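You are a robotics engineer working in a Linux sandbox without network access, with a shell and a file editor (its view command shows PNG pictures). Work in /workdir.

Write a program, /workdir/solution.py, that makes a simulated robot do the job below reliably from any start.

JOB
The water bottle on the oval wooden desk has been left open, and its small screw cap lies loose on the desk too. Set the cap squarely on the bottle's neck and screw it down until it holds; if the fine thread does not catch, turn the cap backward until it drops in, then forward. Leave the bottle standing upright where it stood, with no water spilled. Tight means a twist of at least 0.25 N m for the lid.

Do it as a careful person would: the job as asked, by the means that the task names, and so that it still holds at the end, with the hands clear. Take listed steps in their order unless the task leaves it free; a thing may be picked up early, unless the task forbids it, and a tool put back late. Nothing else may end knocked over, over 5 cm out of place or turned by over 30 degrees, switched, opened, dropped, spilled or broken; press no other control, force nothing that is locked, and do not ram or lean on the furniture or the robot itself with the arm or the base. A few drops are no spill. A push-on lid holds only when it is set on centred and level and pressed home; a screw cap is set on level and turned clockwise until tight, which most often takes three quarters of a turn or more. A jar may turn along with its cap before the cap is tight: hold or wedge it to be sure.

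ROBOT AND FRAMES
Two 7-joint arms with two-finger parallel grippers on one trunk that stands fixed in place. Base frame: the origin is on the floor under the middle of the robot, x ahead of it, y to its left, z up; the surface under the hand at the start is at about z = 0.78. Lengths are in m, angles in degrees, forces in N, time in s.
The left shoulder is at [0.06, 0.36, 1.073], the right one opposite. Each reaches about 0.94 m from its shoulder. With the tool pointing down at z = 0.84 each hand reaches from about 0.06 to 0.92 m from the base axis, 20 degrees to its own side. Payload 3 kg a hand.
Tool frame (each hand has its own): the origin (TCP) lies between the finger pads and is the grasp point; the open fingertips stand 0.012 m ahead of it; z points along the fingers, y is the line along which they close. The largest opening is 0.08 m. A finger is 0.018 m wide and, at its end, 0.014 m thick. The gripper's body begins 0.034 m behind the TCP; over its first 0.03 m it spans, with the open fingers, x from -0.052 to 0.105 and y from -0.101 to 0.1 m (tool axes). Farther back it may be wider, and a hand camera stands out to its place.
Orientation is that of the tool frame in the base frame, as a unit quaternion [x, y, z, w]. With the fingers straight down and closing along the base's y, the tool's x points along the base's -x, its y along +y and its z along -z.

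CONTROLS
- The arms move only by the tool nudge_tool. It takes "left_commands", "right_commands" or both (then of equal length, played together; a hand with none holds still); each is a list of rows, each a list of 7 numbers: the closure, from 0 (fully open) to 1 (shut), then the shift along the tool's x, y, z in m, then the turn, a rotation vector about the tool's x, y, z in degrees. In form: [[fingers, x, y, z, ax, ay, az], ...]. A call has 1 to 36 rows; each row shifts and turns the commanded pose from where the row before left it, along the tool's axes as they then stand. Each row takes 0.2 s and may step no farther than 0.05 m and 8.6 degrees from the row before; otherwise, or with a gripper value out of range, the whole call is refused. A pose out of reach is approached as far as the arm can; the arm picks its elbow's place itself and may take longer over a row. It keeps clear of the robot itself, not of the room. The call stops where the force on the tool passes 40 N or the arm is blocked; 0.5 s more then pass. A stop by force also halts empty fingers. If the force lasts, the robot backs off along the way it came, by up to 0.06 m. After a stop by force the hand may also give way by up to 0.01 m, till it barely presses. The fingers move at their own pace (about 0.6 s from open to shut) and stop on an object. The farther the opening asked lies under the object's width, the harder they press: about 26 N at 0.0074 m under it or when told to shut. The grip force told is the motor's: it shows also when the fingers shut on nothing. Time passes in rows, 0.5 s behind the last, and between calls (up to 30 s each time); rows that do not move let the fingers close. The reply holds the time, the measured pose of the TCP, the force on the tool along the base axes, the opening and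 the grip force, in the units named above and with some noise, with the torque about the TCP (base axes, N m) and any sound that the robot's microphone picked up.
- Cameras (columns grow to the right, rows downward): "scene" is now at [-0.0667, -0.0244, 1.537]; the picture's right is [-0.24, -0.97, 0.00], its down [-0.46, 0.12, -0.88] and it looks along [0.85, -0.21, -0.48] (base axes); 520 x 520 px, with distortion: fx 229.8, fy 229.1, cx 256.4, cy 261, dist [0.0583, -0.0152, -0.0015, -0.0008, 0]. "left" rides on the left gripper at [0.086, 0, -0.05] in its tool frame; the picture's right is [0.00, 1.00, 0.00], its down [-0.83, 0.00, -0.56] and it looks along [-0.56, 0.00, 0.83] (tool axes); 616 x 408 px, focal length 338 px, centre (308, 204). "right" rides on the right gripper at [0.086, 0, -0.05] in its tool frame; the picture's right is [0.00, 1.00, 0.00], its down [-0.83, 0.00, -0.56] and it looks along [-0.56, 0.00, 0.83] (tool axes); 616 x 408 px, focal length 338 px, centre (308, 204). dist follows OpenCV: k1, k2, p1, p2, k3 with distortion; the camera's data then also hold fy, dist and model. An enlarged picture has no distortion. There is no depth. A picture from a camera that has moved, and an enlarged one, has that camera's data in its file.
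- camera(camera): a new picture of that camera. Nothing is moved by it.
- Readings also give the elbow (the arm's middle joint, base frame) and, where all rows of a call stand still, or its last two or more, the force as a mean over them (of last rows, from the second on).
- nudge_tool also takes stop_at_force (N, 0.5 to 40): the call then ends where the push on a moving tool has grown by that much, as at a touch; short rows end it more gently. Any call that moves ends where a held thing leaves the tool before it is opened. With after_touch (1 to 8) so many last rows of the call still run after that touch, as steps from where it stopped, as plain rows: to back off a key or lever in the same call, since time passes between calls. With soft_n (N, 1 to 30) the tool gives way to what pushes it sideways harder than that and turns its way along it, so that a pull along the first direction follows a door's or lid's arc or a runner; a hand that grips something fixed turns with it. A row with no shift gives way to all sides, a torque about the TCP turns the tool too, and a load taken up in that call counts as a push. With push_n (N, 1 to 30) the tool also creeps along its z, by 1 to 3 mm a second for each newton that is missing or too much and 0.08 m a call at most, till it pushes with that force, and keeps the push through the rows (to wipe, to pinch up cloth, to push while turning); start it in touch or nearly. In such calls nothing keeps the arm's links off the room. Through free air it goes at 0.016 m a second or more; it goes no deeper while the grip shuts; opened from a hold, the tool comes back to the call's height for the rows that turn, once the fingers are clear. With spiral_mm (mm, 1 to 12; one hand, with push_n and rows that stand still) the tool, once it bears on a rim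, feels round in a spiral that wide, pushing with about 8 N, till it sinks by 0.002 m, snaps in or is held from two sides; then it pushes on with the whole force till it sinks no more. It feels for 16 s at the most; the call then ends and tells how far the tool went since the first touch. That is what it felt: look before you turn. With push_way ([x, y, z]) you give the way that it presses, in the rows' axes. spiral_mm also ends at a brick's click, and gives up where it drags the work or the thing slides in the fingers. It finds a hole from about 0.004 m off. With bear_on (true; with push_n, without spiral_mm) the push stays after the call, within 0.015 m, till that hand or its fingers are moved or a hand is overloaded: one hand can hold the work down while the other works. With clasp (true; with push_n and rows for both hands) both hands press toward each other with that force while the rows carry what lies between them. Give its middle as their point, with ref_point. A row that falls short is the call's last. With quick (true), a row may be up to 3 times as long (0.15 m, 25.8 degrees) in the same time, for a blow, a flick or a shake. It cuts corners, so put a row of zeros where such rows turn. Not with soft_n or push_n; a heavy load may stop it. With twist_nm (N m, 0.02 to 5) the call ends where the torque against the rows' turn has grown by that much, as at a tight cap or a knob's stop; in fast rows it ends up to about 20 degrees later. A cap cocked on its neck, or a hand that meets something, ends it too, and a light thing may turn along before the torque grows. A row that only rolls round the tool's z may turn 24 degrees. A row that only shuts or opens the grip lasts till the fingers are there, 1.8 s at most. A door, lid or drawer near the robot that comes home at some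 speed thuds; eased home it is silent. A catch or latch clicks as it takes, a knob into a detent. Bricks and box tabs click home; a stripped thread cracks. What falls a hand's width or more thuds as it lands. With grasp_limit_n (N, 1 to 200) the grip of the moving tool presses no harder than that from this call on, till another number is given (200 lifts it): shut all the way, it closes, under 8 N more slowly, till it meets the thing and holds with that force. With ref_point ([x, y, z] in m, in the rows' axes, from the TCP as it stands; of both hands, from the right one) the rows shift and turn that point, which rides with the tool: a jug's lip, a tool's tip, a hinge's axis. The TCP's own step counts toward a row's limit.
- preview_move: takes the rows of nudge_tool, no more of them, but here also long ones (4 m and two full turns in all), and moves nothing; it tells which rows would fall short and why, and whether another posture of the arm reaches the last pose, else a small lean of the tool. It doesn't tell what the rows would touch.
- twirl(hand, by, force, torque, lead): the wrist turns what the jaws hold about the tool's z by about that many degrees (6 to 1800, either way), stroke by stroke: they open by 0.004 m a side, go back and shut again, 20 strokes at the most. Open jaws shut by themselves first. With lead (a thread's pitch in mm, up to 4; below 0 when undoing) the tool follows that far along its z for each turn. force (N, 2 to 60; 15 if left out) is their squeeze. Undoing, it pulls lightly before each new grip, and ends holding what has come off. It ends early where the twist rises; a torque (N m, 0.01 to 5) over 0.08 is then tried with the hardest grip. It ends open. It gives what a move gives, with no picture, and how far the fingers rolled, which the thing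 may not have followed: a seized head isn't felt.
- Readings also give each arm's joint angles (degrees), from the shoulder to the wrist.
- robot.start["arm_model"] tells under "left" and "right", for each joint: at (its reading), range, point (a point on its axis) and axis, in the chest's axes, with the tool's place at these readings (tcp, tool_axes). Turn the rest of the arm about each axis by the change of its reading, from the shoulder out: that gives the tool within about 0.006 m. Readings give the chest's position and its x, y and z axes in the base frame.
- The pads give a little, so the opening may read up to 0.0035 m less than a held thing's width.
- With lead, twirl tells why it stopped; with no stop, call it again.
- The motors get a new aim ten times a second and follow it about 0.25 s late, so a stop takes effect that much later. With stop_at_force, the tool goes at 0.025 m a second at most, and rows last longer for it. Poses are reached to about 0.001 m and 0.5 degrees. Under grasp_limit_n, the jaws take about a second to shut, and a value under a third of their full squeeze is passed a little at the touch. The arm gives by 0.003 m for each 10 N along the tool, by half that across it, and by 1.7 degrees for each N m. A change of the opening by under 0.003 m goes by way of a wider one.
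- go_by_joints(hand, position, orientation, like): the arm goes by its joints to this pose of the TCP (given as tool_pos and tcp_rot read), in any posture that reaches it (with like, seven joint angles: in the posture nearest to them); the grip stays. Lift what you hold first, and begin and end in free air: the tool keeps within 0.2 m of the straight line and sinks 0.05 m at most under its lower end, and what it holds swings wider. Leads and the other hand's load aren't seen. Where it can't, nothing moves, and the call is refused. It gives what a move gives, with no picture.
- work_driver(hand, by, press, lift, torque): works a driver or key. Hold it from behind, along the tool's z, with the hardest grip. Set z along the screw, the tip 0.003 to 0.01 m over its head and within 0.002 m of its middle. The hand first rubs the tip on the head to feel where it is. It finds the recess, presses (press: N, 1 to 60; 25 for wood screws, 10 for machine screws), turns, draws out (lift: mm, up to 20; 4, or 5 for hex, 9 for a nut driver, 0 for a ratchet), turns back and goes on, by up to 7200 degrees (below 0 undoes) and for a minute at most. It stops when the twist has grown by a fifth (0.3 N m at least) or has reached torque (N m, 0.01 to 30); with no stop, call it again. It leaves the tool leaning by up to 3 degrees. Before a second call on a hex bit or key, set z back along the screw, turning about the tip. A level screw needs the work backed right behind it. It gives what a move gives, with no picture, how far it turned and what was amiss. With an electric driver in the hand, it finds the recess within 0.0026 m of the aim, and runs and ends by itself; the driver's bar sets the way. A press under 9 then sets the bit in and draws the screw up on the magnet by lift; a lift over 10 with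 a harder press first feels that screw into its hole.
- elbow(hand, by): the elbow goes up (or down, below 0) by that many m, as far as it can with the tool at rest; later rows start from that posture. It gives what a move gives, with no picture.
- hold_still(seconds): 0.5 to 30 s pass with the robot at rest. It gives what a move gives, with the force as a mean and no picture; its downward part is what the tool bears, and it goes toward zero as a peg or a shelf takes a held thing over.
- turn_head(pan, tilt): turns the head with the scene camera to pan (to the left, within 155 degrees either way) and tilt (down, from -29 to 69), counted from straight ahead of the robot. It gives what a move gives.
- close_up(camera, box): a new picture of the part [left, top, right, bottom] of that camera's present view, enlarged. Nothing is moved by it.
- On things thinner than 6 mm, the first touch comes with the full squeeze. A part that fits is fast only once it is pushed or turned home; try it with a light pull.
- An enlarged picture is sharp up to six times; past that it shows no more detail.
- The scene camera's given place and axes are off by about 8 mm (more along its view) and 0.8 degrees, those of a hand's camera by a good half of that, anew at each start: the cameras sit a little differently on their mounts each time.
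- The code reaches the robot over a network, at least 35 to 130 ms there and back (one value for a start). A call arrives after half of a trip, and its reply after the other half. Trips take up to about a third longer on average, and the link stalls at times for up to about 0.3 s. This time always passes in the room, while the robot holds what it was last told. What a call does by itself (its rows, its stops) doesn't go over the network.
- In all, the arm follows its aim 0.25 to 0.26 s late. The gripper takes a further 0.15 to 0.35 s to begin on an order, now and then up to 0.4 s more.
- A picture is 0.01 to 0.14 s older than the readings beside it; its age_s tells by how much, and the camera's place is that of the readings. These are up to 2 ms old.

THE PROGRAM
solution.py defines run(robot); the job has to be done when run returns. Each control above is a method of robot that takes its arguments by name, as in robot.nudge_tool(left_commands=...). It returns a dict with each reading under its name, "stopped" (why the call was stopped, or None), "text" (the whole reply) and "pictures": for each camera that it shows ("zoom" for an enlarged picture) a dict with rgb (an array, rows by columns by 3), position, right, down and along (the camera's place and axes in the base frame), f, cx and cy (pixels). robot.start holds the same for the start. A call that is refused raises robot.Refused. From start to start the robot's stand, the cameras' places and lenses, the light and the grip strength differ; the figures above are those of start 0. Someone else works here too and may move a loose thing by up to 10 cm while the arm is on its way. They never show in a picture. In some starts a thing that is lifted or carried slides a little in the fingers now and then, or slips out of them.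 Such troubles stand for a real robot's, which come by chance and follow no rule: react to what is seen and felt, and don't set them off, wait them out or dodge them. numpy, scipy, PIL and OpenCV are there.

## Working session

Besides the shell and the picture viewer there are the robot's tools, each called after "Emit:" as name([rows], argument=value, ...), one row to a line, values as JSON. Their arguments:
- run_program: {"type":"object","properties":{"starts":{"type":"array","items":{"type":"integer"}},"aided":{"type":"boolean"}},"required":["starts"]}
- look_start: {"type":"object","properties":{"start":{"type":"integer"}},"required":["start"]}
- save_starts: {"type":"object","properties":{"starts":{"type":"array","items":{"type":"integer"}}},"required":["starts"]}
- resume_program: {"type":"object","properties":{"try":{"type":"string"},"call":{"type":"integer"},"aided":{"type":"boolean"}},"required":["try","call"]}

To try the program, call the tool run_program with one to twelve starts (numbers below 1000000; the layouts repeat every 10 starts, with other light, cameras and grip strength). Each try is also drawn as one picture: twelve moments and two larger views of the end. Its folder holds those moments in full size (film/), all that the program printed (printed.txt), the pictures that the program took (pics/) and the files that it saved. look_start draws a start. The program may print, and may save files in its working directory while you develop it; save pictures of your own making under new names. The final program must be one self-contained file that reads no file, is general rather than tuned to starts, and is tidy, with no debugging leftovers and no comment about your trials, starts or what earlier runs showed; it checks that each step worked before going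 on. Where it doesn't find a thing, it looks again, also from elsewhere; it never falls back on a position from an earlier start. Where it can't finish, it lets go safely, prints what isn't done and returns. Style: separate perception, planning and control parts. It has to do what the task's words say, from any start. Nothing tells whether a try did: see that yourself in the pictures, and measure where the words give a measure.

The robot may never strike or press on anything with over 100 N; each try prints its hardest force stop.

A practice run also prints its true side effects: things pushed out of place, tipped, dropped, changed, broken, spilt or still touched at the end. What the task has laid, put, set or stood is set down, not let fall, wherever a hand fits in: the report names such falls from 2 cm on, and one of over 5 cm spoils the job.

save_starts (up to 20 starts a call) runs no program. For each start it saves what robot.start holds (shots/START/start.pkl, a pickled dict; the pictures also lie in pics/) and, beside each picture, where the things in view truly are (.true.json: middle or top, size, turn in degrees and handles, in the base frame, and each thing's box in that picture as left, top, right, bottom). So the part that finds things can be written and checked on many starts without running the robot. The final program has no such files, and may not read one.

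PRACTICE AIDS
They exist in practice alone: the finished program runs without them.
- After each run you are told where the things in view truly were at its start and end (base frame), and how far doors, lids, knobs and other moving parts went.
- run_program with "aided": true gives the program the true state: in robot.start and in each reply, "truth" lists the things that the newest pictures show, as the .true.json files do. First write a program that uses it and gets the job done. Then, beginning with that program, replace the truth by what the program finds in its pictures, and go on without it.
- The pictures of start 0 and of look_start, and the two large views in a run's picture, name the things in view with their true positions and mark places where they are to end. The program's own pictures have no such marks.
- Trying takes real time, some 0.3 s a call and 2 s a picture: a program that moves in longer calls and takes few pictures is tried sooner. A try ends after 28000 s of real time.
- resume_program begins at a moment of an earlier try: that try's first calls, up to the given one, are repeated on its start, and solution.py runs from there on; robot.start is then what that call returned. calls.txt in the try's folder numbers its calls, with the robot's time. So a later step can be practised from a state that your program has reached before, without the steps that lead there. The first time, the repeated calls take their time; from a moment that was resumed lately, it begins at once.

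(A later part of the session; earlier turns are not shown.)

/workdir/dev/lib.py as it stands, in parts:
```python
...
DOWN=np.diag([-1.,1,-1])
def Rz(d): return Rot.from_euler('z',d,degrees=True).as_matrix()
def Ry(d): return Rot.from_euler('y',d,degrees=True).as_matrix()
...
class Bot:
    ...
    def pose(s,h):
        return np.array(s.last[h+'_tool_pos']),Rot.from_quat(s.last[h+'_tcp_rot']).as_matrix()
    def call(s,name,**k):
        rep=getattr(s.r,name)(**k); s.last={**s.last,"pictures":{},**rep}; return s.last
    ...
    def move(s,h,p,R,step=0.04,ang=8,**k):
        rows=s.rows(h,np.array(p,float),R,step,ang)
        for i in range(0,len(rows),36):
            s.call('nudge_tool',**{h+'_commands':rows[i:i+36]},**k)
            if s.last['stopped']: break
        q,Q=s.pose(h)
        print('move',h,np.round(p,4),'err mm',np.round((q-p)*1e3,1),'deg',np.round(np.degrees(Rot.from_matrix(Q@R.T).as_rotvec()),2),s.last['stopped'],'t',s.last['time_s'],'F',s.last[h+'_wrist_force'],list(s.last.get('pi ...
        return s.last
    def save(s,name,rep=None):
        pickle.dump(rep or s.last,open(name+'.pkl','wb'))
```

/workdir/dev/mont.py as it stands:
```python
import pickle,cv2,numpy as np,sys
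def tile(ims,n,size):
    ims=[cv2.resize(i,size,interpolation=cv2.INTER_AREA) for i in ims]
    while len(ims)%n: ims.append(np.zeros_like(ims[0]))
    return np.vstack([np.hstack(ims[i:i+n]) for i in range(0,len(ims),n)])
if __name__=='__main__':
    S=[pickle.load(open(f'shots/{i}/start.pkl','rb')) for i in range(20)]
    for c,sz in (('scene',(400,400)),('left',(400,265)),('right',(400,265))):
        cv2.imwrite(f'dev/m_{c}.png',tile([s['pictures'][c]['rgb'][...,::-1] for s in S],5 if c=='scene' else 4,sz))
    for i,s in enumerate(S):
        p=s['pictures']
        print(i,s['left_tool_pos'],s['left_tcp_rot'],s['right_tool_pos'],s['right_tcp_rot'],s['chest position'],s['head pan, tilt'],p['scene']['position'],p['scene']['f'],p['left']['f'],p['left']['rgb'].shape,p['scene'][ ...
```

View /workdir/dev/v.png

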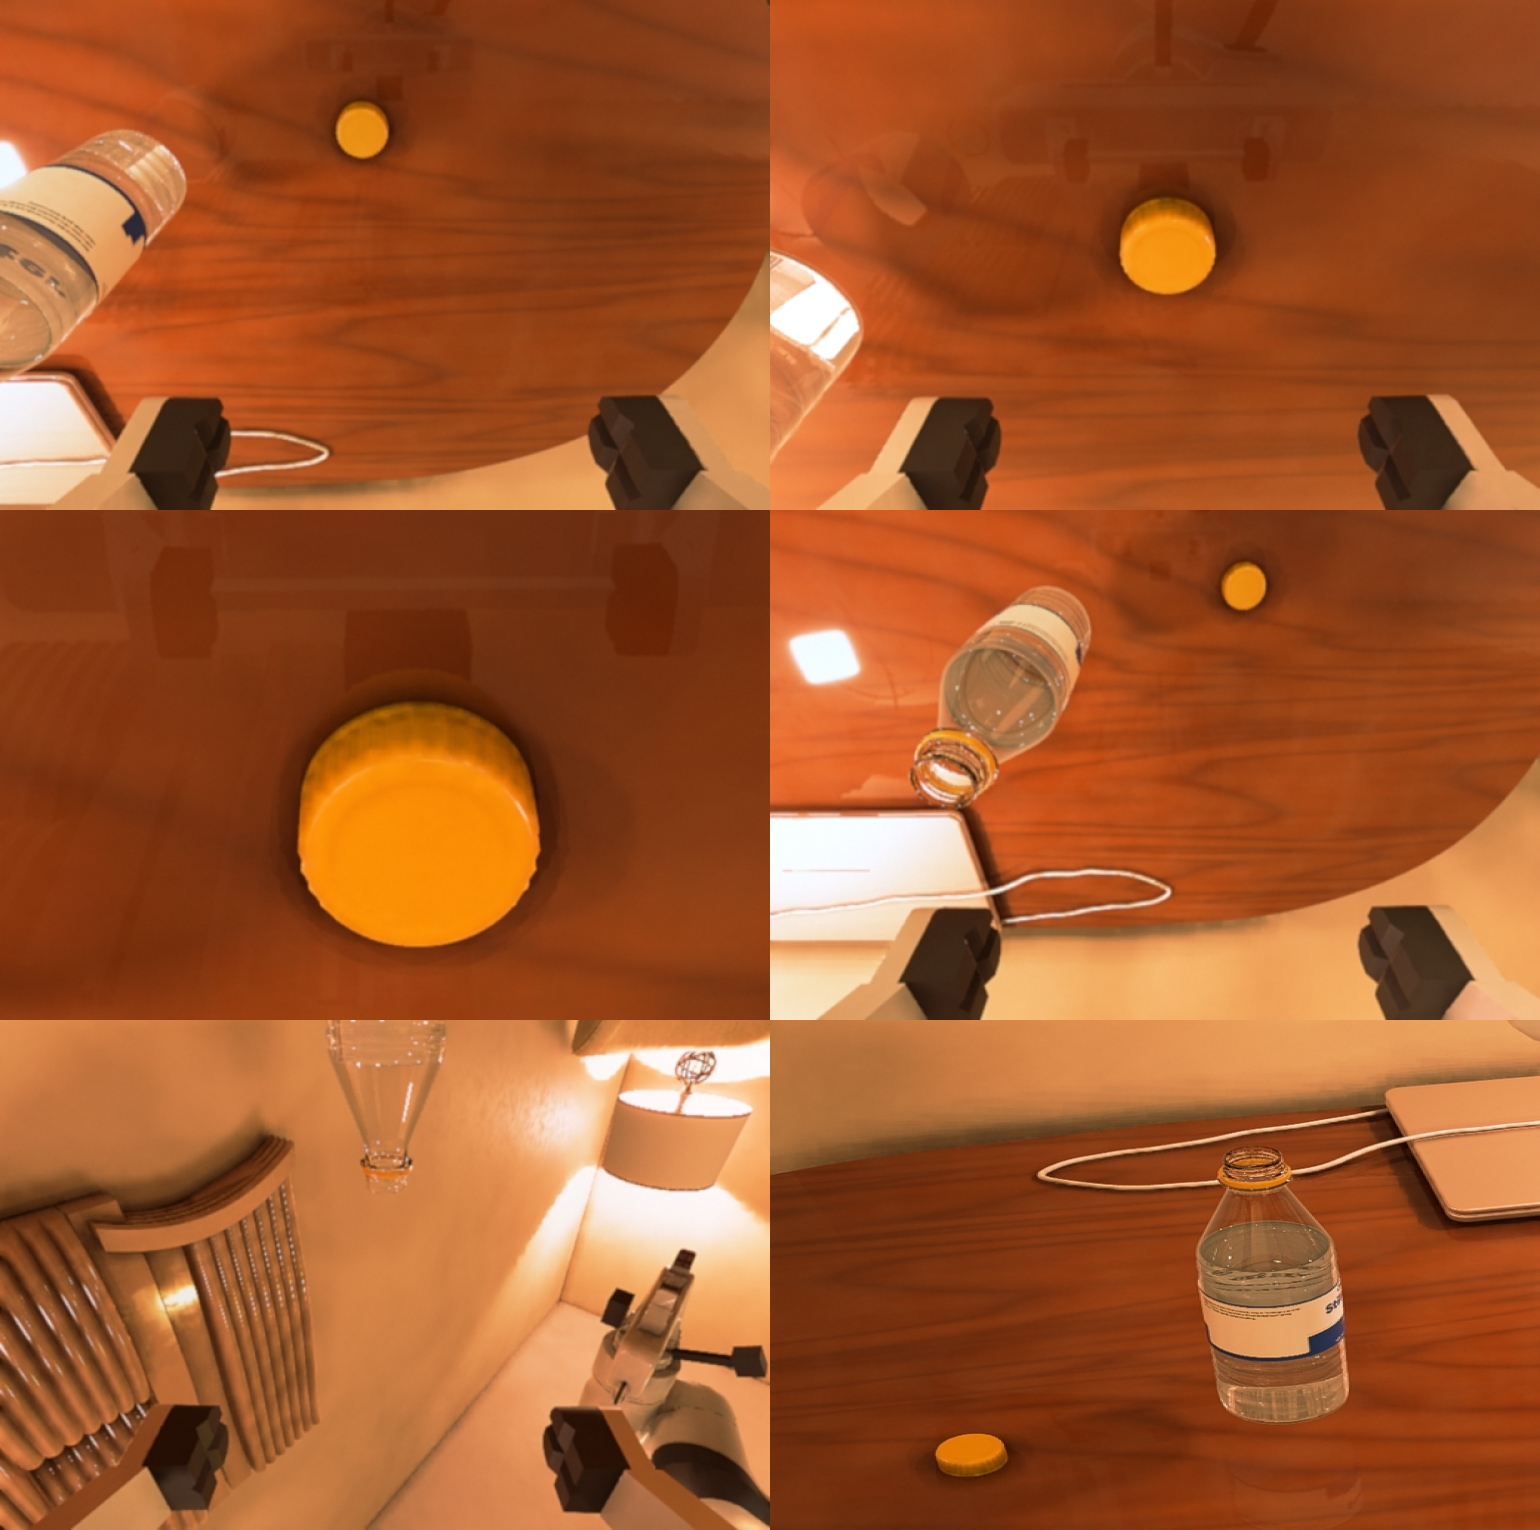

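```bash
cd /workdir; cat > dev/kin.py <<'E'
import numpy as np,pickle
from scipy.spatial.transform import Rotation as Rot
from scipy.optimize import least_squares
S=pickle.load(open('/workdir/shots/0/start.pkl','rb'))
def fk(h,q):
    m=S['arm_model'][h]; R=np.eye(3); t=np.zeros(3); pts=[]
    for i in range(7):
        a=np.array(m['axis'][i]); p=np.array(m['point'][i])
        pts.append(R@p+t)
        Ri=Rot.from_rotvec(a*np.radians(q[i]-m['at'][i])).as_matrix()
        t=R@(p-Ri@p)+t; R=R@Ri
    c=np.array([0,0,1.073])
    return R@np.array(m['tcp'])+t+c, R@np.array(m['tool_axes']).T, np.array(pts)+c
def ik(h,p,R,q0):
    lo,hi=np.array(S['arm_model'][h]['range']).T
    def f(q):
        a,b,_=fk(h,q); return np.r_[(a-p)*1e3,np.degrees(Rot.from_matrix(b@R.T).as_rotvec())*3,(q-q0)*1e-3]
    r=least_squares(f,np.clip(q0,lo+4,hi-4),bounds=(lo+3,hi-3),max_nfev=60)
    return r.x,np.abs(r.fun[:6]).max()
if __name__=='__main__':
    import sys; sys.path.insert(0,'dev')
    from lib import *
    print(fk('right',[56.4, 27.7, -60.7, 140.0, 134.6, 90.7, -145.5]))
    rng=np.random.default_rng(0)
    lo,hi=np.array(S['arm_model']['left']['range']).T
    for yaw in (-40,-60,-75,-90):
      for up in (0,1):
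        R=Rz(yaw)@Ry(-90)@DOWN@Rz(180*up)
        sols=[]
        for k in range(30):
            q0=rng.uniform(lo,hi); q0[:4]=np.array([20,20,0,80])+rng.normal(size=4)*[40,20,50,20]
            q,e=ik('left',np.array([0.76,-0.1,0.89]),R,q0)
            if e<0.5:
                P=fk('left',q)[2]; sols.append((min(np.minimum(q-lo,hi-q)),q,P[3],P[4]))
        sols=[s for s in sols if s[3][2]>0.9]
        sols.sort(key=lambda s:-s[0])
        print('yaw',yaw,'cam up',up,len(sols))
        for s in sols[:4]: print('   ',round(s[0]),np.round(s[1]),np.round(s[2],2),np.round(s[3],3))
E
python3 dev/kin.py
```

```text
(array([ 0.6298751 , -0.25269452,  0.97723309]), array([[-1.35214981e-03, -7.64599644e-01,  6.44504129e-01],
       [-4.31447587e-04,  6.44505107e-01,  7.64599892e-01],
       [-9.99998998e-01,  7.55783850e-04, -1.20136212e-03]]), array([[ 0.06      , -0.36      ,  1.073     ],
       [ 0.06      , -0.36      ,  1.073     ],
       [ 0.1412266 , -0.23765241,  1.35280273],
       [ 0.22094102, -0.24771341,  1.33409213],
       [ 0.45844709, -0.37880623,  1.05001954],
       [ 0.45844709, -0.37880623,  1.05001954],
       [ 0.56543234, -0.32916095,  0.97735321]]))
yaw -40 cam up 0 15
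    7 [   3.   63.   38.   80.  157.   39. -197.] [0.37 0.29 1.16] [0.618 0.052 0.974]
    7 [   4.   63.   38.   80.  157.   39. -196.] [0.37 0.29 1.16] [0.617 0.052 0.974]
    6 [   4.   63.   38.   80.  158.   39. -196.] [0.37 0.29 1.16] [0.617 0.052 0.974]
    5 [   7.   60.   33.   80.  159.   41. -193.] [0.36 0.28 1.17] [0.614 0.048 0.976]
yaw -40 cam up 1 22
    10 [ -3.  69.  48.  79. 154.  36. -25.] [0.38 0.32 1.14] [0.625 0.061 0.97 ]
    5 [  7.  60.  33.  80. 159.  41. -13.] [0.36 0.28 1.17] [0.614 0.048 0.976]
    5 [  8.  60.  32.  80. 159.  41. -12.] [0.36 0.28 1.17] [0.613 0.047 0.976]
    4 [  9.  59.  31.  80. 160.  41. -11.] [0.36 0.27 1.17] [0.612 0.046 0.976]
yaw -60 cam up 0 17
    39 [   9.   60.   28.   77.  125.   42. -162.] [0.36 0.27 1.17] [0.634 0.066 0.974]
    38 [   7.   61.   31.   77.  124.   41. -164.] [0.36 0.28 1.16] [0.635 0.067 0.974]
    37 [  12.   59.   23.   77.  127.   44. -161.] [0.36 0.27 1.17] [0.632 0.065 0.973]
    36 [  12.   59.   23.   77.  128.   44. -161.] [0.36 0.26 1.17] [0.632 0.065 0.973]
yaw -60 cam up 1 12
    38 [ 10.  60.  26.  77. 126.  43.  18.] [0.36 0.27 1.17] [0.633 0.066 0.974]
    37 [  6.  62.  32.  77. 123.  40.  16.] [0.37 0.28 1.16] [0.635 0.067 0.975]
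    35 [  3.  64.  38.  76. 120.  37.  14.] [0.37 0.3  1.15] [0.638 0.069 0.975]
    33 [ 16.  58.  17.  78. 131.  47.  21.] [0.35 0.25 1.18] [0.629 0.063 0.972]
yaw -75 cam up 0 15
    39 [  25.   60.   -0.   73.  120.   62. -140.] [0.35 0.23 1.16] [0.652 0.085 0.958]
    39 [  25.   60.    0.   73.  119.   62. -140.] [0.35 0.23 1.16] [0.652 0.085 0.958]
    39 [  21.   60.    6.   72.  116.   59. -142.] [0.35 0.24 1.16] [0.654 0.086 0.959]
    38 [  19.   61.    9.   72.  114.   58. -142.] [0.35 0.24 1.16] [0.654 0.086 0.959]
yaw -75 cam up 1 11
    39 [ 27.  60.  -3.  73. 122.  63.  40.] [0.34 0.22 1.16] [0.652 0.085 0.957]
    39 [ 29.  60.  -6.  73. 124.  65.  41.] [0.34 0.22 1.16] [0.651 0.085 0.956]
    39 [ 21.  60.   5.  72. 116.  60.  39.] [0.35 0.24 1.16] [0.654 0.086 0.959]
    38 [ 20.  61.   8.  72. 114.  59.  38.] [0.35 0.24 1.16] [0.654 0.086 0.959]
yaw -90 cam up 0 14
    30 [  23.   69.   -2.   58.  105.   73. -129.] [0.36 0.24 1.11] [0.692 0.107 0.945]
    30 [  24.   69.   -4.   59.  107.   75. -129.] [0.36 0.23 1.11] [0.691 0.107 0.945]
    30 [  20.   69.    4.   58.  100.   71. -129.] [0.36 0.25 1.11] [0.692 0.107 0.946]
    30 [  19.   69.    6.   58.   99.   70. -130.] [0.36 0.25 1.11] [0.692 0.107 0.946]
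yaw -90 cam up 1 12
    30 [ 21.  69.   1.  58. 103.  72.  51.] [0.36 0.24 1.11] [0.692 0.107 0.946]
    30 [ 24.  69.  -4.  59. 107.  74.  51.] [0.36 0.23 1.11] [0.691 0.107 0.945]
    30 [ 21.  69.   2.  58. 102.  72.  51.] [0.36 0.24 1.11] [0.692 0.107 0.946]
    30 [19. 69.  6. 58. 99. 70. 50.] [0.36 0.25 1.11] [0.692 0.107 0.946]
```

```bash
cd /workdir; cat >> dev/lib.py <<'E'
    def log(s,h,tag=''):
        p,R=s.pose(h); L=s.last; o='left' if h=='right' else 'right'
        snd=[l for l in L['text'].split('\n') if ':' not in l or l.split(':')[0] not in KNOWN]
        print(f"{tag} t={L['time_s']} p={p} yaw={np.degrees(np.arctan2(-R[1,0],-R[0,0])):.1f} F={L[h+'_wrist_force']} T={L[h+'_ft_torque']} w={L[h+'_width']} g={L[h+'_gripper_force']} | oT={L[o+'_ft_torque']} oF={L[o+'_wrist_force']} stop={L['stopped']}",snd)
    def rel(s,h,rows,**k):
        return s.call('nudge_tool',**{h+'_commands':[[s.grip[h],*map(float,r)] for r in rows]},**k)
    def truth(s):
        r=s.call('camera',camera='scene'); return {t['name']:t for t in r['truth']}
KNOWN={a+b for a in('left','right') for b in('_tool_pos','_tcp_rot','_wrist_force','_ft_torque','_width','_gripper_force','_joint angles','_elbow'," joints allow a turn about the tool's z of")}|{'time_s','chest position','chest axes','head pan, tilt'}
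Z=[0]*6
E
cat > dev/e2.py <<'E'
def run(robot):
    b=Bot(robot)
    T={t['name']:t for t in robot.start['truth']}
    B=np.array(T['water bottle']['centre']); C=B+[-0.03,0.15,-0.1]
    b.move('left',[0.5,0.42,1.15],DOWN)
    Rc=Rz(-70)@DOWN
    b.move('right',[C[0]-0.1,C[1],1.06],Rc)
    b.move('right',[C[0],C[1],0.95],Rc); b.call('camera',camera='right'); b.save('a'); print(b.last['truth'])
    b.move('right',[C[0],C[1],0.82],Rc); b.call('camera',camera='right'); b.save('b'); print(b.last['truth'])
    b.move('right',[C[0],C[1],0.80],Rc); b.log('right')
    b.rel('right',[[0,0,0.002,0,0,0]]*10,stop_at_force=3); b.log('right','touch')
    p,_=b.pose('right')
    b.move('right',[C[0],C[1],p[2]+0.003],Rc); b.log('right')
    b.grip['right']=1.
    b.rel('right',[Z]*2); b.log('right','grip')
    b.call('camera',camera='right'); b.save('c'); print(b.last['truth'])
    b.move('right',[C[0],C[1],0.85],Rc); b.log('right')
    b.move('right',[C[0]-0.08,C[1]-0.03,1.04],Rc); b.log('right')
    Rn=Rz(0)@DOWN
    b.move('right',[B[0]-0.05,B[1]-0.05,1.05],Rn); b.log('right')
    b.call('camera',camera='right'); b.save('d'); print(b.last['truth'])
    Rh=Rz(-70)@Ry(-90)@DOWN@Rz(180)
    p=B*[1,1,0]+[0,0,0.88]
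    r=b.call('go_by_joints',hand='left',position=list(p-0.2*Rh[:,2]+[0,0,0.12]),orientation=list(Rot.from_matrix(Rh).as_quat()),like=[15,50,10,100,120,60,35]); print(r['text'])
    b.move('left',p-0.1*Rh[:,2],Rh); print(b.last['left_joint angles'])
    b.call('camera',camera='left'); b.save('e'); print(b.last['truth'])
    b.move('left',p-0.004*Rh[:,2],Rh,step=0.015,stop_at_force=3); print(b.last['left_joint angles'])
    b.grip['left']=1.
    b.rel('left',[Z]*2,grasp_limit_n=15); b.log('left','grip')
    b.call('camera',camera='left'); b.save('f'); print(b.last['truth'])
    b.move('right',[B[0],B[1],1.04],Rn); b.log('right')
    b.call('camera',camera='right'); b.save('g'); print(b.last['truth'])
    b.move('right',[B[0],B[1],1.015],Rn); b.log('right')
    b.call('camera',camera='right'); b.save('h'); print(b.last['truth'])
    print(b.truth())
E
cat dev/lib.py dev/e2.py > solution.py
```

```text
(no output)
```

Emit:
run_program(starts=[1], aided=true)

```text
start 1: the program ran to its end; ended at 34 s after 26 calls; force stops 0; side effects: water is still touched; water/cap is still touched; picture: runs/005_start1/film.png
truly, at the start (base frame, m): water bottle middle [0.76, -0.1, 0.886], turned 0.0 degrees; lid middle [0.73, 0.05, 0.786], turned 0.0 degrees
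truly, at the end (base frame, m): water bottle middle [0.76, -0.1, 0.886], turned 0.0 degrees; lid middle [0.76, -0.1, 1.005], turned 70.0 degrees; desk drawer middle [0.745, -0.241, 0.661], slid to 0.0 (shut 0.0, open 0.3); laptop charger cord middle [1.098, -0.295, 0.795]; desk chair middle [0.684, -0.178, 0.444], turned 0.0 degrees; laptop lid middle [1.056, -0.393, 0.795], turned to -0.0 degrees (shut 0.0, open 125.0); laptop middle [1.056, -0.393, 0.786], turned 0.0 degrees
truly, parts that move: desk drawer slides from 0 (shut) to 300 (open) mm: 0 at the start, 0 to 0 on the way, 0 at the end; laptop lid turns from 0 (shut) to 125 (open) degrees: -0 at the start, -0 to -0 on the way, -0 at the end
-0.1006  1.0136] yaw=-0.1 F=[-0.2, 0.0, -0.1] T=[0.01, 0.03, 0.0] w=0.0307 g=35.7 | oT=[0.03, 0.02, -0.01] oF=[-0.1, 0.7, -0.4] stop=None []
[{'name': 'water bottle', 'centre': [0.76, -0.1, 0.886], 'size': [0.064, 0.064, 0.213], 'yaw': 0.0, 'tilt': 0, 'foot_top_z': [0.78, 0.993]}, {'name': 'lid', 'centre': [0.76, -0.101, 1.004], 'size': [0.032, 0.032, 0.013], 'yaw': 70.0, 'tilt': 0, 'foot_top_z': [0.998, 1.011]}, {'name': 'desk drawer', 'centre': [0.745, -0.241, 0.661], 'handles': [[0.566, -0.485, 0.66]], 'moves': 'slides', 'axis': [-1.0, 0.0, 0.0], 'now': 0.0, 'shut_open': [0.0, 0.3]}, {'name': 'laptop charger cord', 'centre': [1.098, -0.295, 0.795], 'corners': [[1.09, -0.004, 0.782], [1.074, -0.009, 0.782], [1.166, -0.672, 0.857], [1.166, -0.672, 0.857]], 'top_z': 0.867}, {'name': 'desk chair', 'centre': [0.684, -0.178, 0.444], 'size': [0.606, 0.488, 0.888], 'yaw': 0.0, 'tilt': 0, 'foot_top_z': [0.0, 0.888]}, {'name': 'laptop lid', 'centre': [1.056, -0.393, 0.795], 'handles': [[0.952, -0.393, 0.796]], 'moves': 'turns', 'axis': [0.0, 1.0, 0.0], 'pivot': [1.159, -0.393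, 0.793], 'now': -0.0, 'shut_open': [0.0, 125.0]}, {'name': 'laptop', 'centre': [1.056, -0.393, 0.786], 'size': [0.214, 0.34, 0.012], 'yaw': 0.0, 'tilt': 0, 'foot_top_z': [0.78, 0.791]}]
{'water bottle': {'name': 'water bottle', 'centre': [0.76, -0.1, 0.886], 'size': [0.064, 0.064, 0.213], 'yaw': 0.0, 'tilt': 0, 'foot_top_z': [0.78, 0.993]}, 'lid': {'name': 'lid', 'centre': [0.76, -0.1, 1.005], 'size': [0.032, 0.032, 0.013], 'yaw': 70.0, 'tilt': 0, 'foot_top_z': [0.998, 1.011]}, 'desk drawer': {'name': 'desk drawer', 'centre': [0.745, -0.241, 0.661], 'handles': [[0.566, -0.485, 0.66]], 'moves': 'slides', 'axis': [-1.0, 0.0, 0.0], 'now': 0.0, 'shut_open': [0.0, 0.3]}, 'laptop charger cord': {'name': 'laptop charger cord', 'centre': [1.098, -0.295, 0.795], 'corners': [[1.09, -0.004, 0.782], [1.074, -0.009, 0.782], [1.166, -0.672, 0.857], [1.166, -0.672, 0.857]], 'top_z': 0.867}, 'desk chair': {'name': 'desk chair', 'centre': [0.684, -0.178, 0.444], 'size': [0.606, 0.488, 0.888], 'yaw': 0.0, 'tilt': 0, 'foot_top_z': [0.0, 0.888]}, 'laptop lid': {'name': 'laptop lid', 'centre': [1.056, -0.393, 0.795], 'handles': [[0.952, -0.393, 0.796]], 'moves': 'turns', 'axis': [0.0, 1.0, 0.0], 'pivot': [1.159, -0.393, 0.793], 'now': -0.0, 'shut_open': [0.0, 125.0]}, 'laptop': {'name': 'laptop', 'centre': [1.056, -0.393, 0.786], 'size': [0.214, 0.34, 0.012], 'yaw': 0.0, 'tilt': 0, 'foot_top_z': [0.78, 0.791]}}
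```

```bash
cd /workdir; grep -v "^\[{\|^{" runs/005_start1/printed.txt | grep -v "^left_\|^right_\|^chest\|^head" | cut -c1-250; ls runs/005_start1/pics/*.png; cat > dev/v.py <<'E'
import cv2,sys
sys.path.insert(0,'dev')
from mont import tile
n=int(sys.argv[1]); w=int(sys.argv[2])
ims=[cv2.imread(f) for f in sys.argv[3:]]
import numpy as np
def fit(i):
    h=int(w*408/616); s=min(w/i.shape[1],h/i.shape[0]); j=cv2.resize(i,None,fx=s,fy=s,interpolation=cv2.INTER_AREA if s<1 else cv2.INTER_CUBIC)[:h,:w]
    o=np.zeros((h,w,3),np.uint8); o[:j.shape[0],:j.shape[1]]=j; return o
cv2.imwrite('dev/v.png',tile([fit(i) for i in ims],n,(w,int(w*408/616))))
E
python3 dev/v.py 3 616 $(ls runs/005_start1/pics/*.png | grep -v /000)
```

```text
move left [0.5  0.42 1.15] err mm [-0.2 -1.5 -1.2] deg [0. 0. 0.] None t 2.6 F [0.2, -0.3, 0.5] []
move right [0.63 0.05 1.06] err mm [ 2.2 -2.1  0.7] deg [-0.38 -0.15 -0.46] None t 5.0 F [0.3, 0.0, 0.7] []
move right [0.73 0.05 0.95] err mm [-3.4  4.4 -0.3] deg [0.07 0.09 0.36] None t 6.5 F [0.8, 0.1, 0.9] []
move right [0.73 0.05 0.82] err mm [ 1.3  0.3 -0.9] deg [0.07 0.09 0.36] None t 8.1 F [0.6, -0.4, -0.5] []
move right [0.73 0.05 0.8 ] err mm [-0.6  0.   0.3] deg [ 0.09 -0.07 -0.05] None t 8.9 F [-0.5, 0.4, -0.1] []
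 t=8.9 p=[0.7294 0.05   0.8003] yaw=-70.0 F=[-0.5, 0.4, -0.1] T=[-0.04, 0.02, 0.0] w=0.0797 g=0.1 | oT=[-0.02, 0.03, 0.01] oF=[0.8, -0.5, -0.2] stop=None []
touch t=10.7 p=[0.729  0.0499 0.7922] yaw=-70.0 F=[-0.3, -0.2, -0.3] T=[-0.01, 0.0, 0.01] w=0.0797 g=0.0 | oT=[-0.01, 0.0, -0.05] oF=[0.1, -0.5, -0.1] stop=stopped in row 6 (right hand): the force on the tool changed by as much as was asked; the comm
move right [0.73   0.05   0.7952] err mm [ 0.4 -0.6  0.3] deg [ 0.09 -0.07 -0.05] None t 11.4 F [0.1, -0.7, 0.3] []
 t=11.4 p=[0.7304 0.0494 0.7955] yaw=-70.0 F=[0.1, -0.7, 0.3] T=[-0.02, -0.03, 0.06] w=0.0797 g=0.1 | oT=[0.01, 0.01, -0.04] oF=[0.2, 0.9, 0.0] stop=None []
grip t=13.4 p=[0.7307 0.0498 0.7956] yaw=-70.0 F=[-0.1, -0.2, -0.2] T=[0.01, 0.0, 0.0] w=0.0307 g=35.7 | oT=[-0.02, -0.02, -0.03] oF=[-0.1, 0.6, -0.8] stop=None ['left_mean force: [0.19, 0.15, 0.02]', 'right_mean force: [-0.14, -0.2, 0.25]']
move right [0.73 0.05 0.85] err mm [ 0.3 -2.6 -0.2] deg [ 0.16  0.03 -0.05] None t 14.5 F [-0.3, 0.2, -0.4] []
 t=14.5 p=[0.7303 0.0474 0.8498] yaw=-70.0 F=[-0.3, 0.2, -0.4] T=[0.01, 0.02, 0.01] w=0.0307 g=36.0 | oT=[-0.01, 0.03, 0.0] oF=[-0.3, 0.5, -0.3] stop=None []
move right [0.65 0.02 1.04] err mm [-0.5  1.5 -1.9] deg [-0.32 -0.06 -0.05] None t 16.2 F [0.0, -0.6, -0.6] []
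 t=16.2 p=[0.6495 0.0215 1.0381] yaw=-70.0 F=[0.0, -0.6, -0.6] T=[0.02, 0.03, -0.01] w=0.0307 g=35.6 | oT=[-0.02, -0.02, 0.02] oF=[-0.4, -0.1, -0.1] stop=None []
move right [ 0.71 -0.15  1.05] err mm [-0.6  1.1  2.4] deg [ 0.23  0.11 -0.46] None t 18.6 F [0.4, -0.5, 0.3] []
 t=18.6 p=[ 0.7094 -0.1489  1.0524] yaw=-0.5 F=[0.4, -0.5, 0.3] T=[-0.05, -0.01, -0.02] w=0.0307 g=36.2 | oT=[0.0, -0.01, -0.01] oF=[-0.1, -1.2, -0.4] stop=None []
time_s: 22.1
move left [ 0.7258 -0.006   0.88  ] err mm [-0.2  0.9 -0.6] deg [ 0.07 -0.05 -0.01] None t 24.3 F [0.3, 0.0, 0.6] []
[5.3, 50.5, 16.1, 94.3, 114.8, 60.8, 25.8]
move left [ 0.7586 -0.0962  0.88  ] err mm [ 0.2 -0.3  2.2] deg [ 0.07 -0.05 -0.01] None t 28.9 F [-0.3, 0.1, 0.5] []
[13.9, 60.7, 17.4, 74.6, 115.0, 51.7, 31.0]
grip t=31.3 p=[ 0.7586 -0.0965  0.8819] yaw=-98.5 F=[-0.5, 0.1, -0.5] T=[0.01, -0.01, 0.0] w=0.0611 g=13.3 | oT=[0.01, 0.01, 0.02] oF=[0.5, 1.0, -0.2] stop=None ['left_mean force: [-0.07, 0.02, 0.17]', 'right_mean force: [-0.03, -0.01, -0.12]']
move right [ 0.76 -0.1   1.04] err mm [ 1.2 -0.6  1. ] deg [ 0.11 -0.23 -0.11] None t 32.4 F [0.3, -0.2, 1.1] []
 t=32.4 p=[ 0.7612 -0.1006  1.041 ] yaw=-0.1 F=[0.3, -0.2, 1.1] T=[-0.03, 0.02, 0.02] w=0.0307 g=36.6 | oT=[0.08, 0.05, -0.02] oF=[-0.5, -0.1, 1.0] stop=None []
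move right [ 0.76  -0.1    1.015] err mm [ 0.2 -0.6 -1.4] deg [ 0.    0.11 -0.11] None t 33.4 F [-0.2, 0.0, -0.1] []
 t=33.4 p=[ 0.7602 -0.1006  1.0136] yaw=-0.1 F=[-0.2, 0.0, -0.1] T=[0.01, 0.03, 0.0] w=0.0307 g=35.7 | oT=[0.03, 0.02, -0.01] oF=[-0.1, 0.7, -0.4] stop=None []
runs/005_start1/pics/000_left.png
runs/005_start1/pics/000_right.png
runs/005_start1/pics/000_scene.png
runs/005_start1/pics/005_right.png
runs/005_start1/pics/007_right.png
runs/005_start1/pics/013_right.png
runs/005_start1/pics/018_right.png
runs/005_start1/pics/022_left.png
runs/005_start1/pics/026_left.png
runs/005_start1/pics/028_right.png
runs/005_start1/pics/030_right.png
runs/005_start1/pics/031_scene.png
```

View /workdir/dev/v.png

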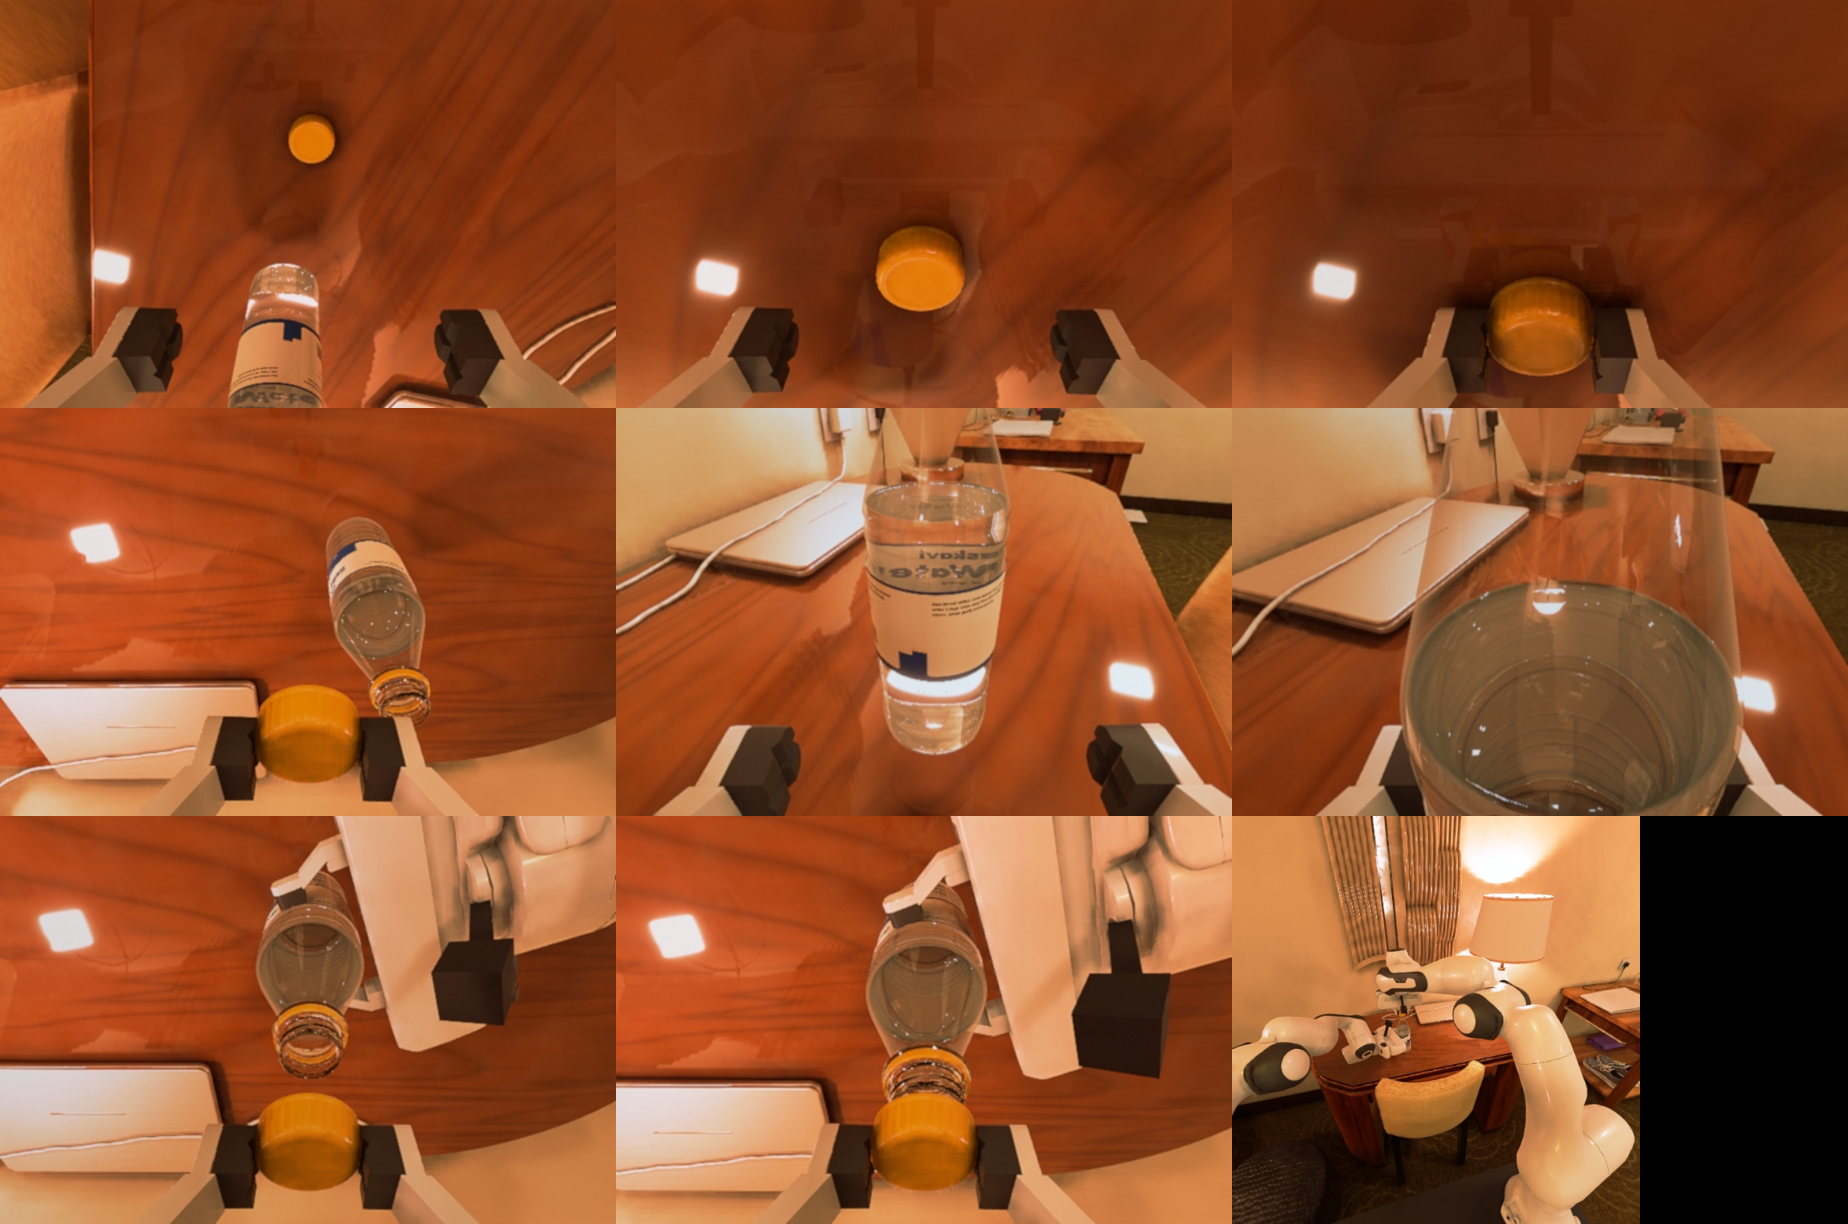

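```bash
cd /workdir; sed -i "s/stop={L\['stopped'\]}\",snd)/stop={L['stopped']}\",[x for x in snd if 'left_mean' not in x])/" dev/lib.py; cat > dev/e3.py <<'E'
def run(robot):
    b=Bot(robot); b.grip={'left':1.,'right':1.}
    B=np.array([0.76,-0.1,0.886])
    def tr():
        t=b.truth(); print('   lid',t['lid']['centre'],t['lid']['yaw'],t['lid']['tilt'],t['lid']['foot_top_z'],'bottle',t['water bottle']['centre'],t['water bottle']['yaw'],{k:v for k,v in t['lid'].items() if k not in('name','centre','size','yaw','tilt','foot_top_z')})
    b.call('hold_still',seconds=0.5); b.log('right')
    b.call('hold_still',seconds=1); b.log('right')
    b.move('right',[B[0],B[1],1.012],DOWN); b.log('right')
    b.call('hold_still',seconds=1); b.log('right')
    b.rel('right',[[0,0,0.002,0,0,0]]*12,stop_at_force=3); b.log('right','touch'); print(b.last['text'][:600])
    tr()
    b.rel('right',[Z]*5,push_n=4); b.log('right','push')
    b.call('camera',camera='right'); b.save('a')
    for i in range(3):
        b.rel('right',[[0,0,0,0,0,-8]]*3,push_n=4); b.log('right','back')
    tr()
    for i in range(12):
        b.rel('right',[[0,0,0,0,0,8]]*3,push_n=4,twist_nm=0.15); b.log('right','fwd')
        if b.last['stopped']: break
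    tr()
    b.call('camera',camera='right'); b.save('b')
E
cat dev/lib.py dev/e3.py > solution.py
```

```text
(no output)
```

Emit:
resume_program(try="runs/005_start1", call=26, aided=true)

```text
start 1: the program ran to its end; ended at 59 s after 26 calls; force stops 0; side effects: water is still touched; water/cap is still touched; picture: runs/006_start1/film.png
truly, at the start (base frame, m): water bottle middle [0.76, -0.1, 0.886], turned 0.0 degrees; lid middle [0.73, 0.05, 0.786], turned 0.0 degrees
truly, at the end (base frame, m): water bottle middle [0.759, -0.099, 0.887], turned 6.0 degrees; lid middle [0.758, -0.099, 0.991], turned -76.0 degrees; desk drawer middle [0.745, -0.241, 0.661], slid to 0.0 (shut 0.0, open 0.3); laptop charger cord middle [1.098, -0.295, 0.795]; desk chair middle [0.684, -0.178, 0.444], turned 0.0 degrees; laptop lid middle [1.056, -0.393, 0.795], turned to -0.0 degrees (shut 0.0, open 125.0); laptop middle [1.056, -0.393, 0.786], turned 0.0 degrees
truly, parts that move: desk drawer slides from 0 (shut) to 300 (open) mm: 0 at the start, 0 to 0 on the way, 0 at the end; laptop lid turns from 0 (shut) to 125 (open) degrees: -0 at the start, -0 to -0 on the way, -0 at the end
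 t=48.3 p=[ 0.7583 -0.0994  1.0007] yaw=24.2 F=[-0.9, -0.6, 4.3] T=[-0.04, -0.02, 0.03] w=0.0308 g=36.1 | oT=[0.07, -0.03, 0.0] oF=[-0.8, 3.3, -0.1] stop=None []
fwd t=49.5 p=[ 0.758  -0.099   1.0004] yaw=0.2 F=[0.5, 0.1, 1.4] T=[-0.04, -0.02, 0.02] w=0.0308 g=35.7 | oT=[0.07, -0.01, 0.0] oF=[-0.3, 2.0, -0.4] stop=None []
fwd t=50.6 p=[ 0.7582 -0.0984  1.0002] yaw=-23.9 F=[0.6, -0.1, 4.4] T=[-0.04, 0.03, -0.02] w=0.0308 g=36.0 | oT=[0.0, -0.01, -0.05] oF=[-0.6, 1.5, 0.1] stop=None []
fwd t=51.8 p=[ 0.7584 -0.0981  0.9999] yaw=-47.6 F=[1.3, 0.8, 2.5] T=[-0.01, 0.01, 0.01] w=0.0308 g=35.6 | oT=[0.02, -0.08, -0.02] oF=[-1.1, 1.3, 0.2] stop=None []
fwd t=53.0 p=[ 0.7588 -0.0987  0.9995] yaw=-72.0 F=[0.7, 1.0, 3.8] T=[0.16, -0.04, 0.01] w=0.0308 g=36.1 | oT=[0.03, -0.04, -0.02] oF=[-1.0, -0.2, -1.0] stop=None []
fwd t=54.2 p=[ 0.7589 -0.0986  0.9992] yaw=-96.0 F=[1.9, 0.0, 3.7] T=[0.16, -0.13, 0.0] w=0.0308 g=36.0 | oT=[-0.04, -0.11, -0.02] oF=[-0.7, -0.2, 0.8] stop=None []
fwd t=55.4 p=[ 0.759  -0.0984  0.9991] yaw=-120.2 F=[1.8, 0.9, 1.9] T=[-0.02, -0.03, -0.01] w=0.0308 g=35.8 | oT=[-0.03, -0.17, -0.02] oF=[-1.2, -0.6, -1.0] stop=None []
fwd t=56.1 p=[ 0.759  -0.0982  0.999 ] yaw=-124.0 F=[3.3, 0.9, 0.1] T=[-0.15, 0.06, 0.04] w=0.0308 g=35.9 | oT=[0.08, -0.18, -0.01] oF=[-1.7, -0.9, 0.5] stop=None ['right hand out of reach, approached as far as the arm can: row 1 (row 1: joint 7 at its end (1 is at the shoulder); short by 0.0 m and 4.0 degrees)']
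fwd t=56.9 p=[ 0.7587 -0.0985  0.9991] yaw=-124.0 F=[2.0, 1.9, 0.2] T=[-0.02, 0.02, -0.02] w=0.0308 g=36.3 | oT=[0.0, -0.18, -0.03] oF=[-3.8, 0.3, 0.5] stop=None ['right hand out of reach, approached as far as the arm can: row 1 (row 1: joint 7 at its end (1 is at the shoulder); short by 0.0 m and 8.0 degrees)']
fwd t=57.7 p=[ 0.7588 -0.0985  0.9991] yaw=-124.1 F=[2.7, 0.3, 1.3] T=[-0.06, -0.04, -0.03] w=0.0308 g=36.0 | oT=[0.05, -0.21, 0.02] oF=[-2.4, 0.2, 0.2] stop=None ['right hand out of reach, approached as far as the arm can: row 1 (row 1: joint 7 at its end (1 is at the shoulder); short by 0.0 m and 8.0 degrees)']
fwd t=58.5 p=[ 0.7587 -0.0985  0.9991] yaw=-124.1 F=[3.1, -0.6, 0.2] T=[0.0, 0.0, 0.03] w=0.0308 g=35.7 | oT=[0.02, -0.24, 0.01] oF=[-2.8, 0.8, -0.1] stop=None ['right hand out of reach, approached as far as the arm can: row 1 (row 1: joint 7 at its end (1 is at the shoulder); short by 0.0 m and 8.0 degrees)']
   lid [0.758, -0.099, 0.991] -76.0 1 [0.984, 0.998] bottle [0.759, -0.099, 0.887] 6.0 {}
```

```bash
cd /workdir; grep -v "^left_\|^right_\|^chest\|^head" runs/006_start1/printed.txt | head -22| cut -c1-330; python3 dev/v.py 2 616 $(ls runs/006_start1/pics/*right.png | grep -v /000|tail -2)
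```

```text
 t=34.3 p=[ 0.7604 -0.1002  1.0139] yaw=0.1 F=[-0.3, 0.3, 0.2] T=[0.02, 0.02, -0.04] w=0.0306 g=35.7 | oT=[0.01, 0.03, -0.01] oF=[0.4, 0.5, -0.2] stop=None ['right_mean force: [0.0, 0.07, 0.24]']
 t=35.9 p=[ 0.7604 -0.1002  1.0139] yaw=0.1 F=[0.5, -0.1, 0.2] T=[0.03, -0.01, 0.0] w=0.0306 g=35.8 | oT=[0.0, 0.02, -0.02] oF=[0.3, -0.7, 0.6] stop=None ['right_mean force: [0.16, 0.17, -0.18]']
move right [ 0.76  -0.1    1.012] err mm [-0.3  0.2  0.4] deg [0.11 0.34 0.11] None t 37.0 F [0.5, -0.2, -0.5] []
 t=37.0 p=[ 0.7597 -0.0998  1.0124] yaw=0.1 F=[0.5, -0.2, -0.5] T=[-0.03, 0.01, 0.03] w=0.0306 g=35.5 | oT=[0.03, 0.01, 0.02] oF=[-1.1, 0.5, 0.9] stop=None []
 t=38.5 p=[ 0.7596 -0.0999  1.0121] yaw=0.1 F=[0.1, -0.3, -0.3] T=[-0.02, 0.0, -0.01] w=0.0306 g=36.0 | oT=[0.02, 0.04, -0.04] oF=[0.0, -0.3, 0.9] stop=None ['right_mean force: [-0.01, 0.06, -0.05]']
touch t=39.9 p=[ 0.7589 -0.0992  1.008 ] yaw=0.1 F=[0.1, 0.1, 0.6] T=[0.04, -0.01, 0.01] w=0.0306 g=36.1 | oT=[0.01, -0.02, 0.0] oF=[0.4, -0.6, 0.0] stop=stopped in row 4 (right hand): the force on the tool changed by as much as was asked; the commanded pose now lies on the row's line, as far along as the tool got ["stopped in r
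time_s: 39.9
   lid [0.758, -0.099, 1.0] 70.0 0 [0.993, 1.006] bottle [0.76, -0.1, 0.886] 0.0 {}
push t=41.5 p=[ 0.7591 -0.0991  1.0079] yaw=0.1 F=[-0.2, -0.3, 2.9] T=[-0.04, -0.02, -0.02] w=0.0306 g=35.6 | oT=[-0.03, 0.11, 0.02] oF=[-0.2, 0.1, 0.1] stop=None ['right_mean force: [-0.98, -0.44, 3.23]']
back t=42.8 p=[ 0.7586 -0.0994  1.0045] yaw=24.1 F=[1.3, -0.6, -0.2] T=[0.01, 0.0, 0.01] w=0.0306 g=36.1 | oT=[-0.03, -0.07, 0.03] oF=[-0.2, 0.0, 0.6] stop=None []
back t=44.7 p=[ 0.7591 -0.0991  1.0017] yaw=47.0 F=[1.9, 0.4, 2.4] T=[-0.09, -0.14, -0.61] w=0.0306 g=35.8 | oT=[0.18, -0.13, 0.54] oF=[-1.6, -0.8, -0.6] stop=None []
back t=45.9 p=[ 0.7592 -0.0997  1.001 ] yaw=70.7 F=[0.5, -0.7, 3.7] T=[-0.01, -0.02, -0.7] w=0.0308 g=35.9 | oT=[0.13, -0.06, 0.69] oF=[-0.3, 2.6, -0.7] stop=None []
   lid [0.76, -0.098, 0.993] 119.0 0 [0.987, 1.0] bottle [0.76, -0.099, 0.887] 8.0 {}
fwd t=47.1 p=[ 0.7589 -0.0995  1.0008] yaw=48.3 F=[-1.3, -2.0, 3.1] T=[0.0, 0.04, 0.0] w=0.0308 g=36.2 | oT=[-0.03, 0.04, 0.01] oF=[1.0, 2.6, 0.2] stop=None []
fwd t=48.3 p=[ 0.7583 -0.0994  1.0007] yaw=24.2 F=[-0.9, -0.6, 4.3] T=[-0.04, -0.02, 0.03] w=0.0308 g=36.1 | oT=[0.07, -0.03, 0.0] oF=[-0.8, 3.3, -0.1] stop=None []
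fwd t=49.5 p=[ 0.758  -0.099   1.0004] yaw=0.2 F=[0.5, 0.1, 1.4] T=[-0.04, -0.02, 0.02] w=0.0308 g=35.7 | oT=[0.07, -0.01, 0.0] oF=[-0.3, 2.0, -0.4] stop=None []
fwd t=50.6 p=[ 0.7582 -0.0984  1.0002] yaw=-23.9 F=[0.6, -0.1, 4.4] T=[-0.04, 0.03, -0.02] w=0.0308 g=36.0 | oT=[0.0, -0.01, -0.05] oF=[-0.6, 1.5, 0.1] stop=None []
fwd t=51.8 p=[ 0.7584 -0.0981  0.9999] yaw=-47.6 F=[1.3, 0.8, 2.5] T=[-0.01, 0.01, 0.01] w=0.0308 g=35.6 | oT=[0.02, -0.08, -0.02] oF=[-1.1, 1.3, 0.2] stop=None []
fwd t=53.0 p=[ 0.7588 -0.0987  0.9995] yaw=-72.0 F=[0.7, 1.0, 3.8] T=[0.16, -0.04, 0.01] w=0.0308 g=36.1 | oT=[0.03, -0.04, -0.02] oF=[-1.0, -0.2, -1.0] stop=None []
fwd t=54.2 p=[ 0.7589 -0.0986  0.9992] yaw=-96.0 F=[1.9, 0.0, 3.7] T=[0.16, -0.13, 0.0] w=0.0308 g=36.0 | oT=[-0.04, -0.11, -0.02] oF=[-0.7, -0.2, 0.8] stop=None []
fwd t=55.4 p=[ 0.759  -0.0984  0.9991] yaw=-120.2 F=[1.8, 0.9, 1.9] T=[-0.02, -0.03, -0.01] w=0.0308 g=35.8 | oT=[-0.03, -0.17, -0.02] oF=[-1.2, -0.6, -1.0] stop=None []
fwd t=56.1 p=[ 0.759  -0.0982  0.999 ] yaw=-124.0 F=[3.3, 0.9, 0.1] T=[-0.15, 0.06, 0.04] w=0.0308 g=35.9 | oT=[0.08, -0.18, -0.01] oF=[-1.7, -0.9, 0.5] stop=None ['right hand out of reach, approached as far as the arm can: row 1 (row 1: joint 7 at its end (1 is at the shoulder); short by 0.0 m and 4.0 degrees)']
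```

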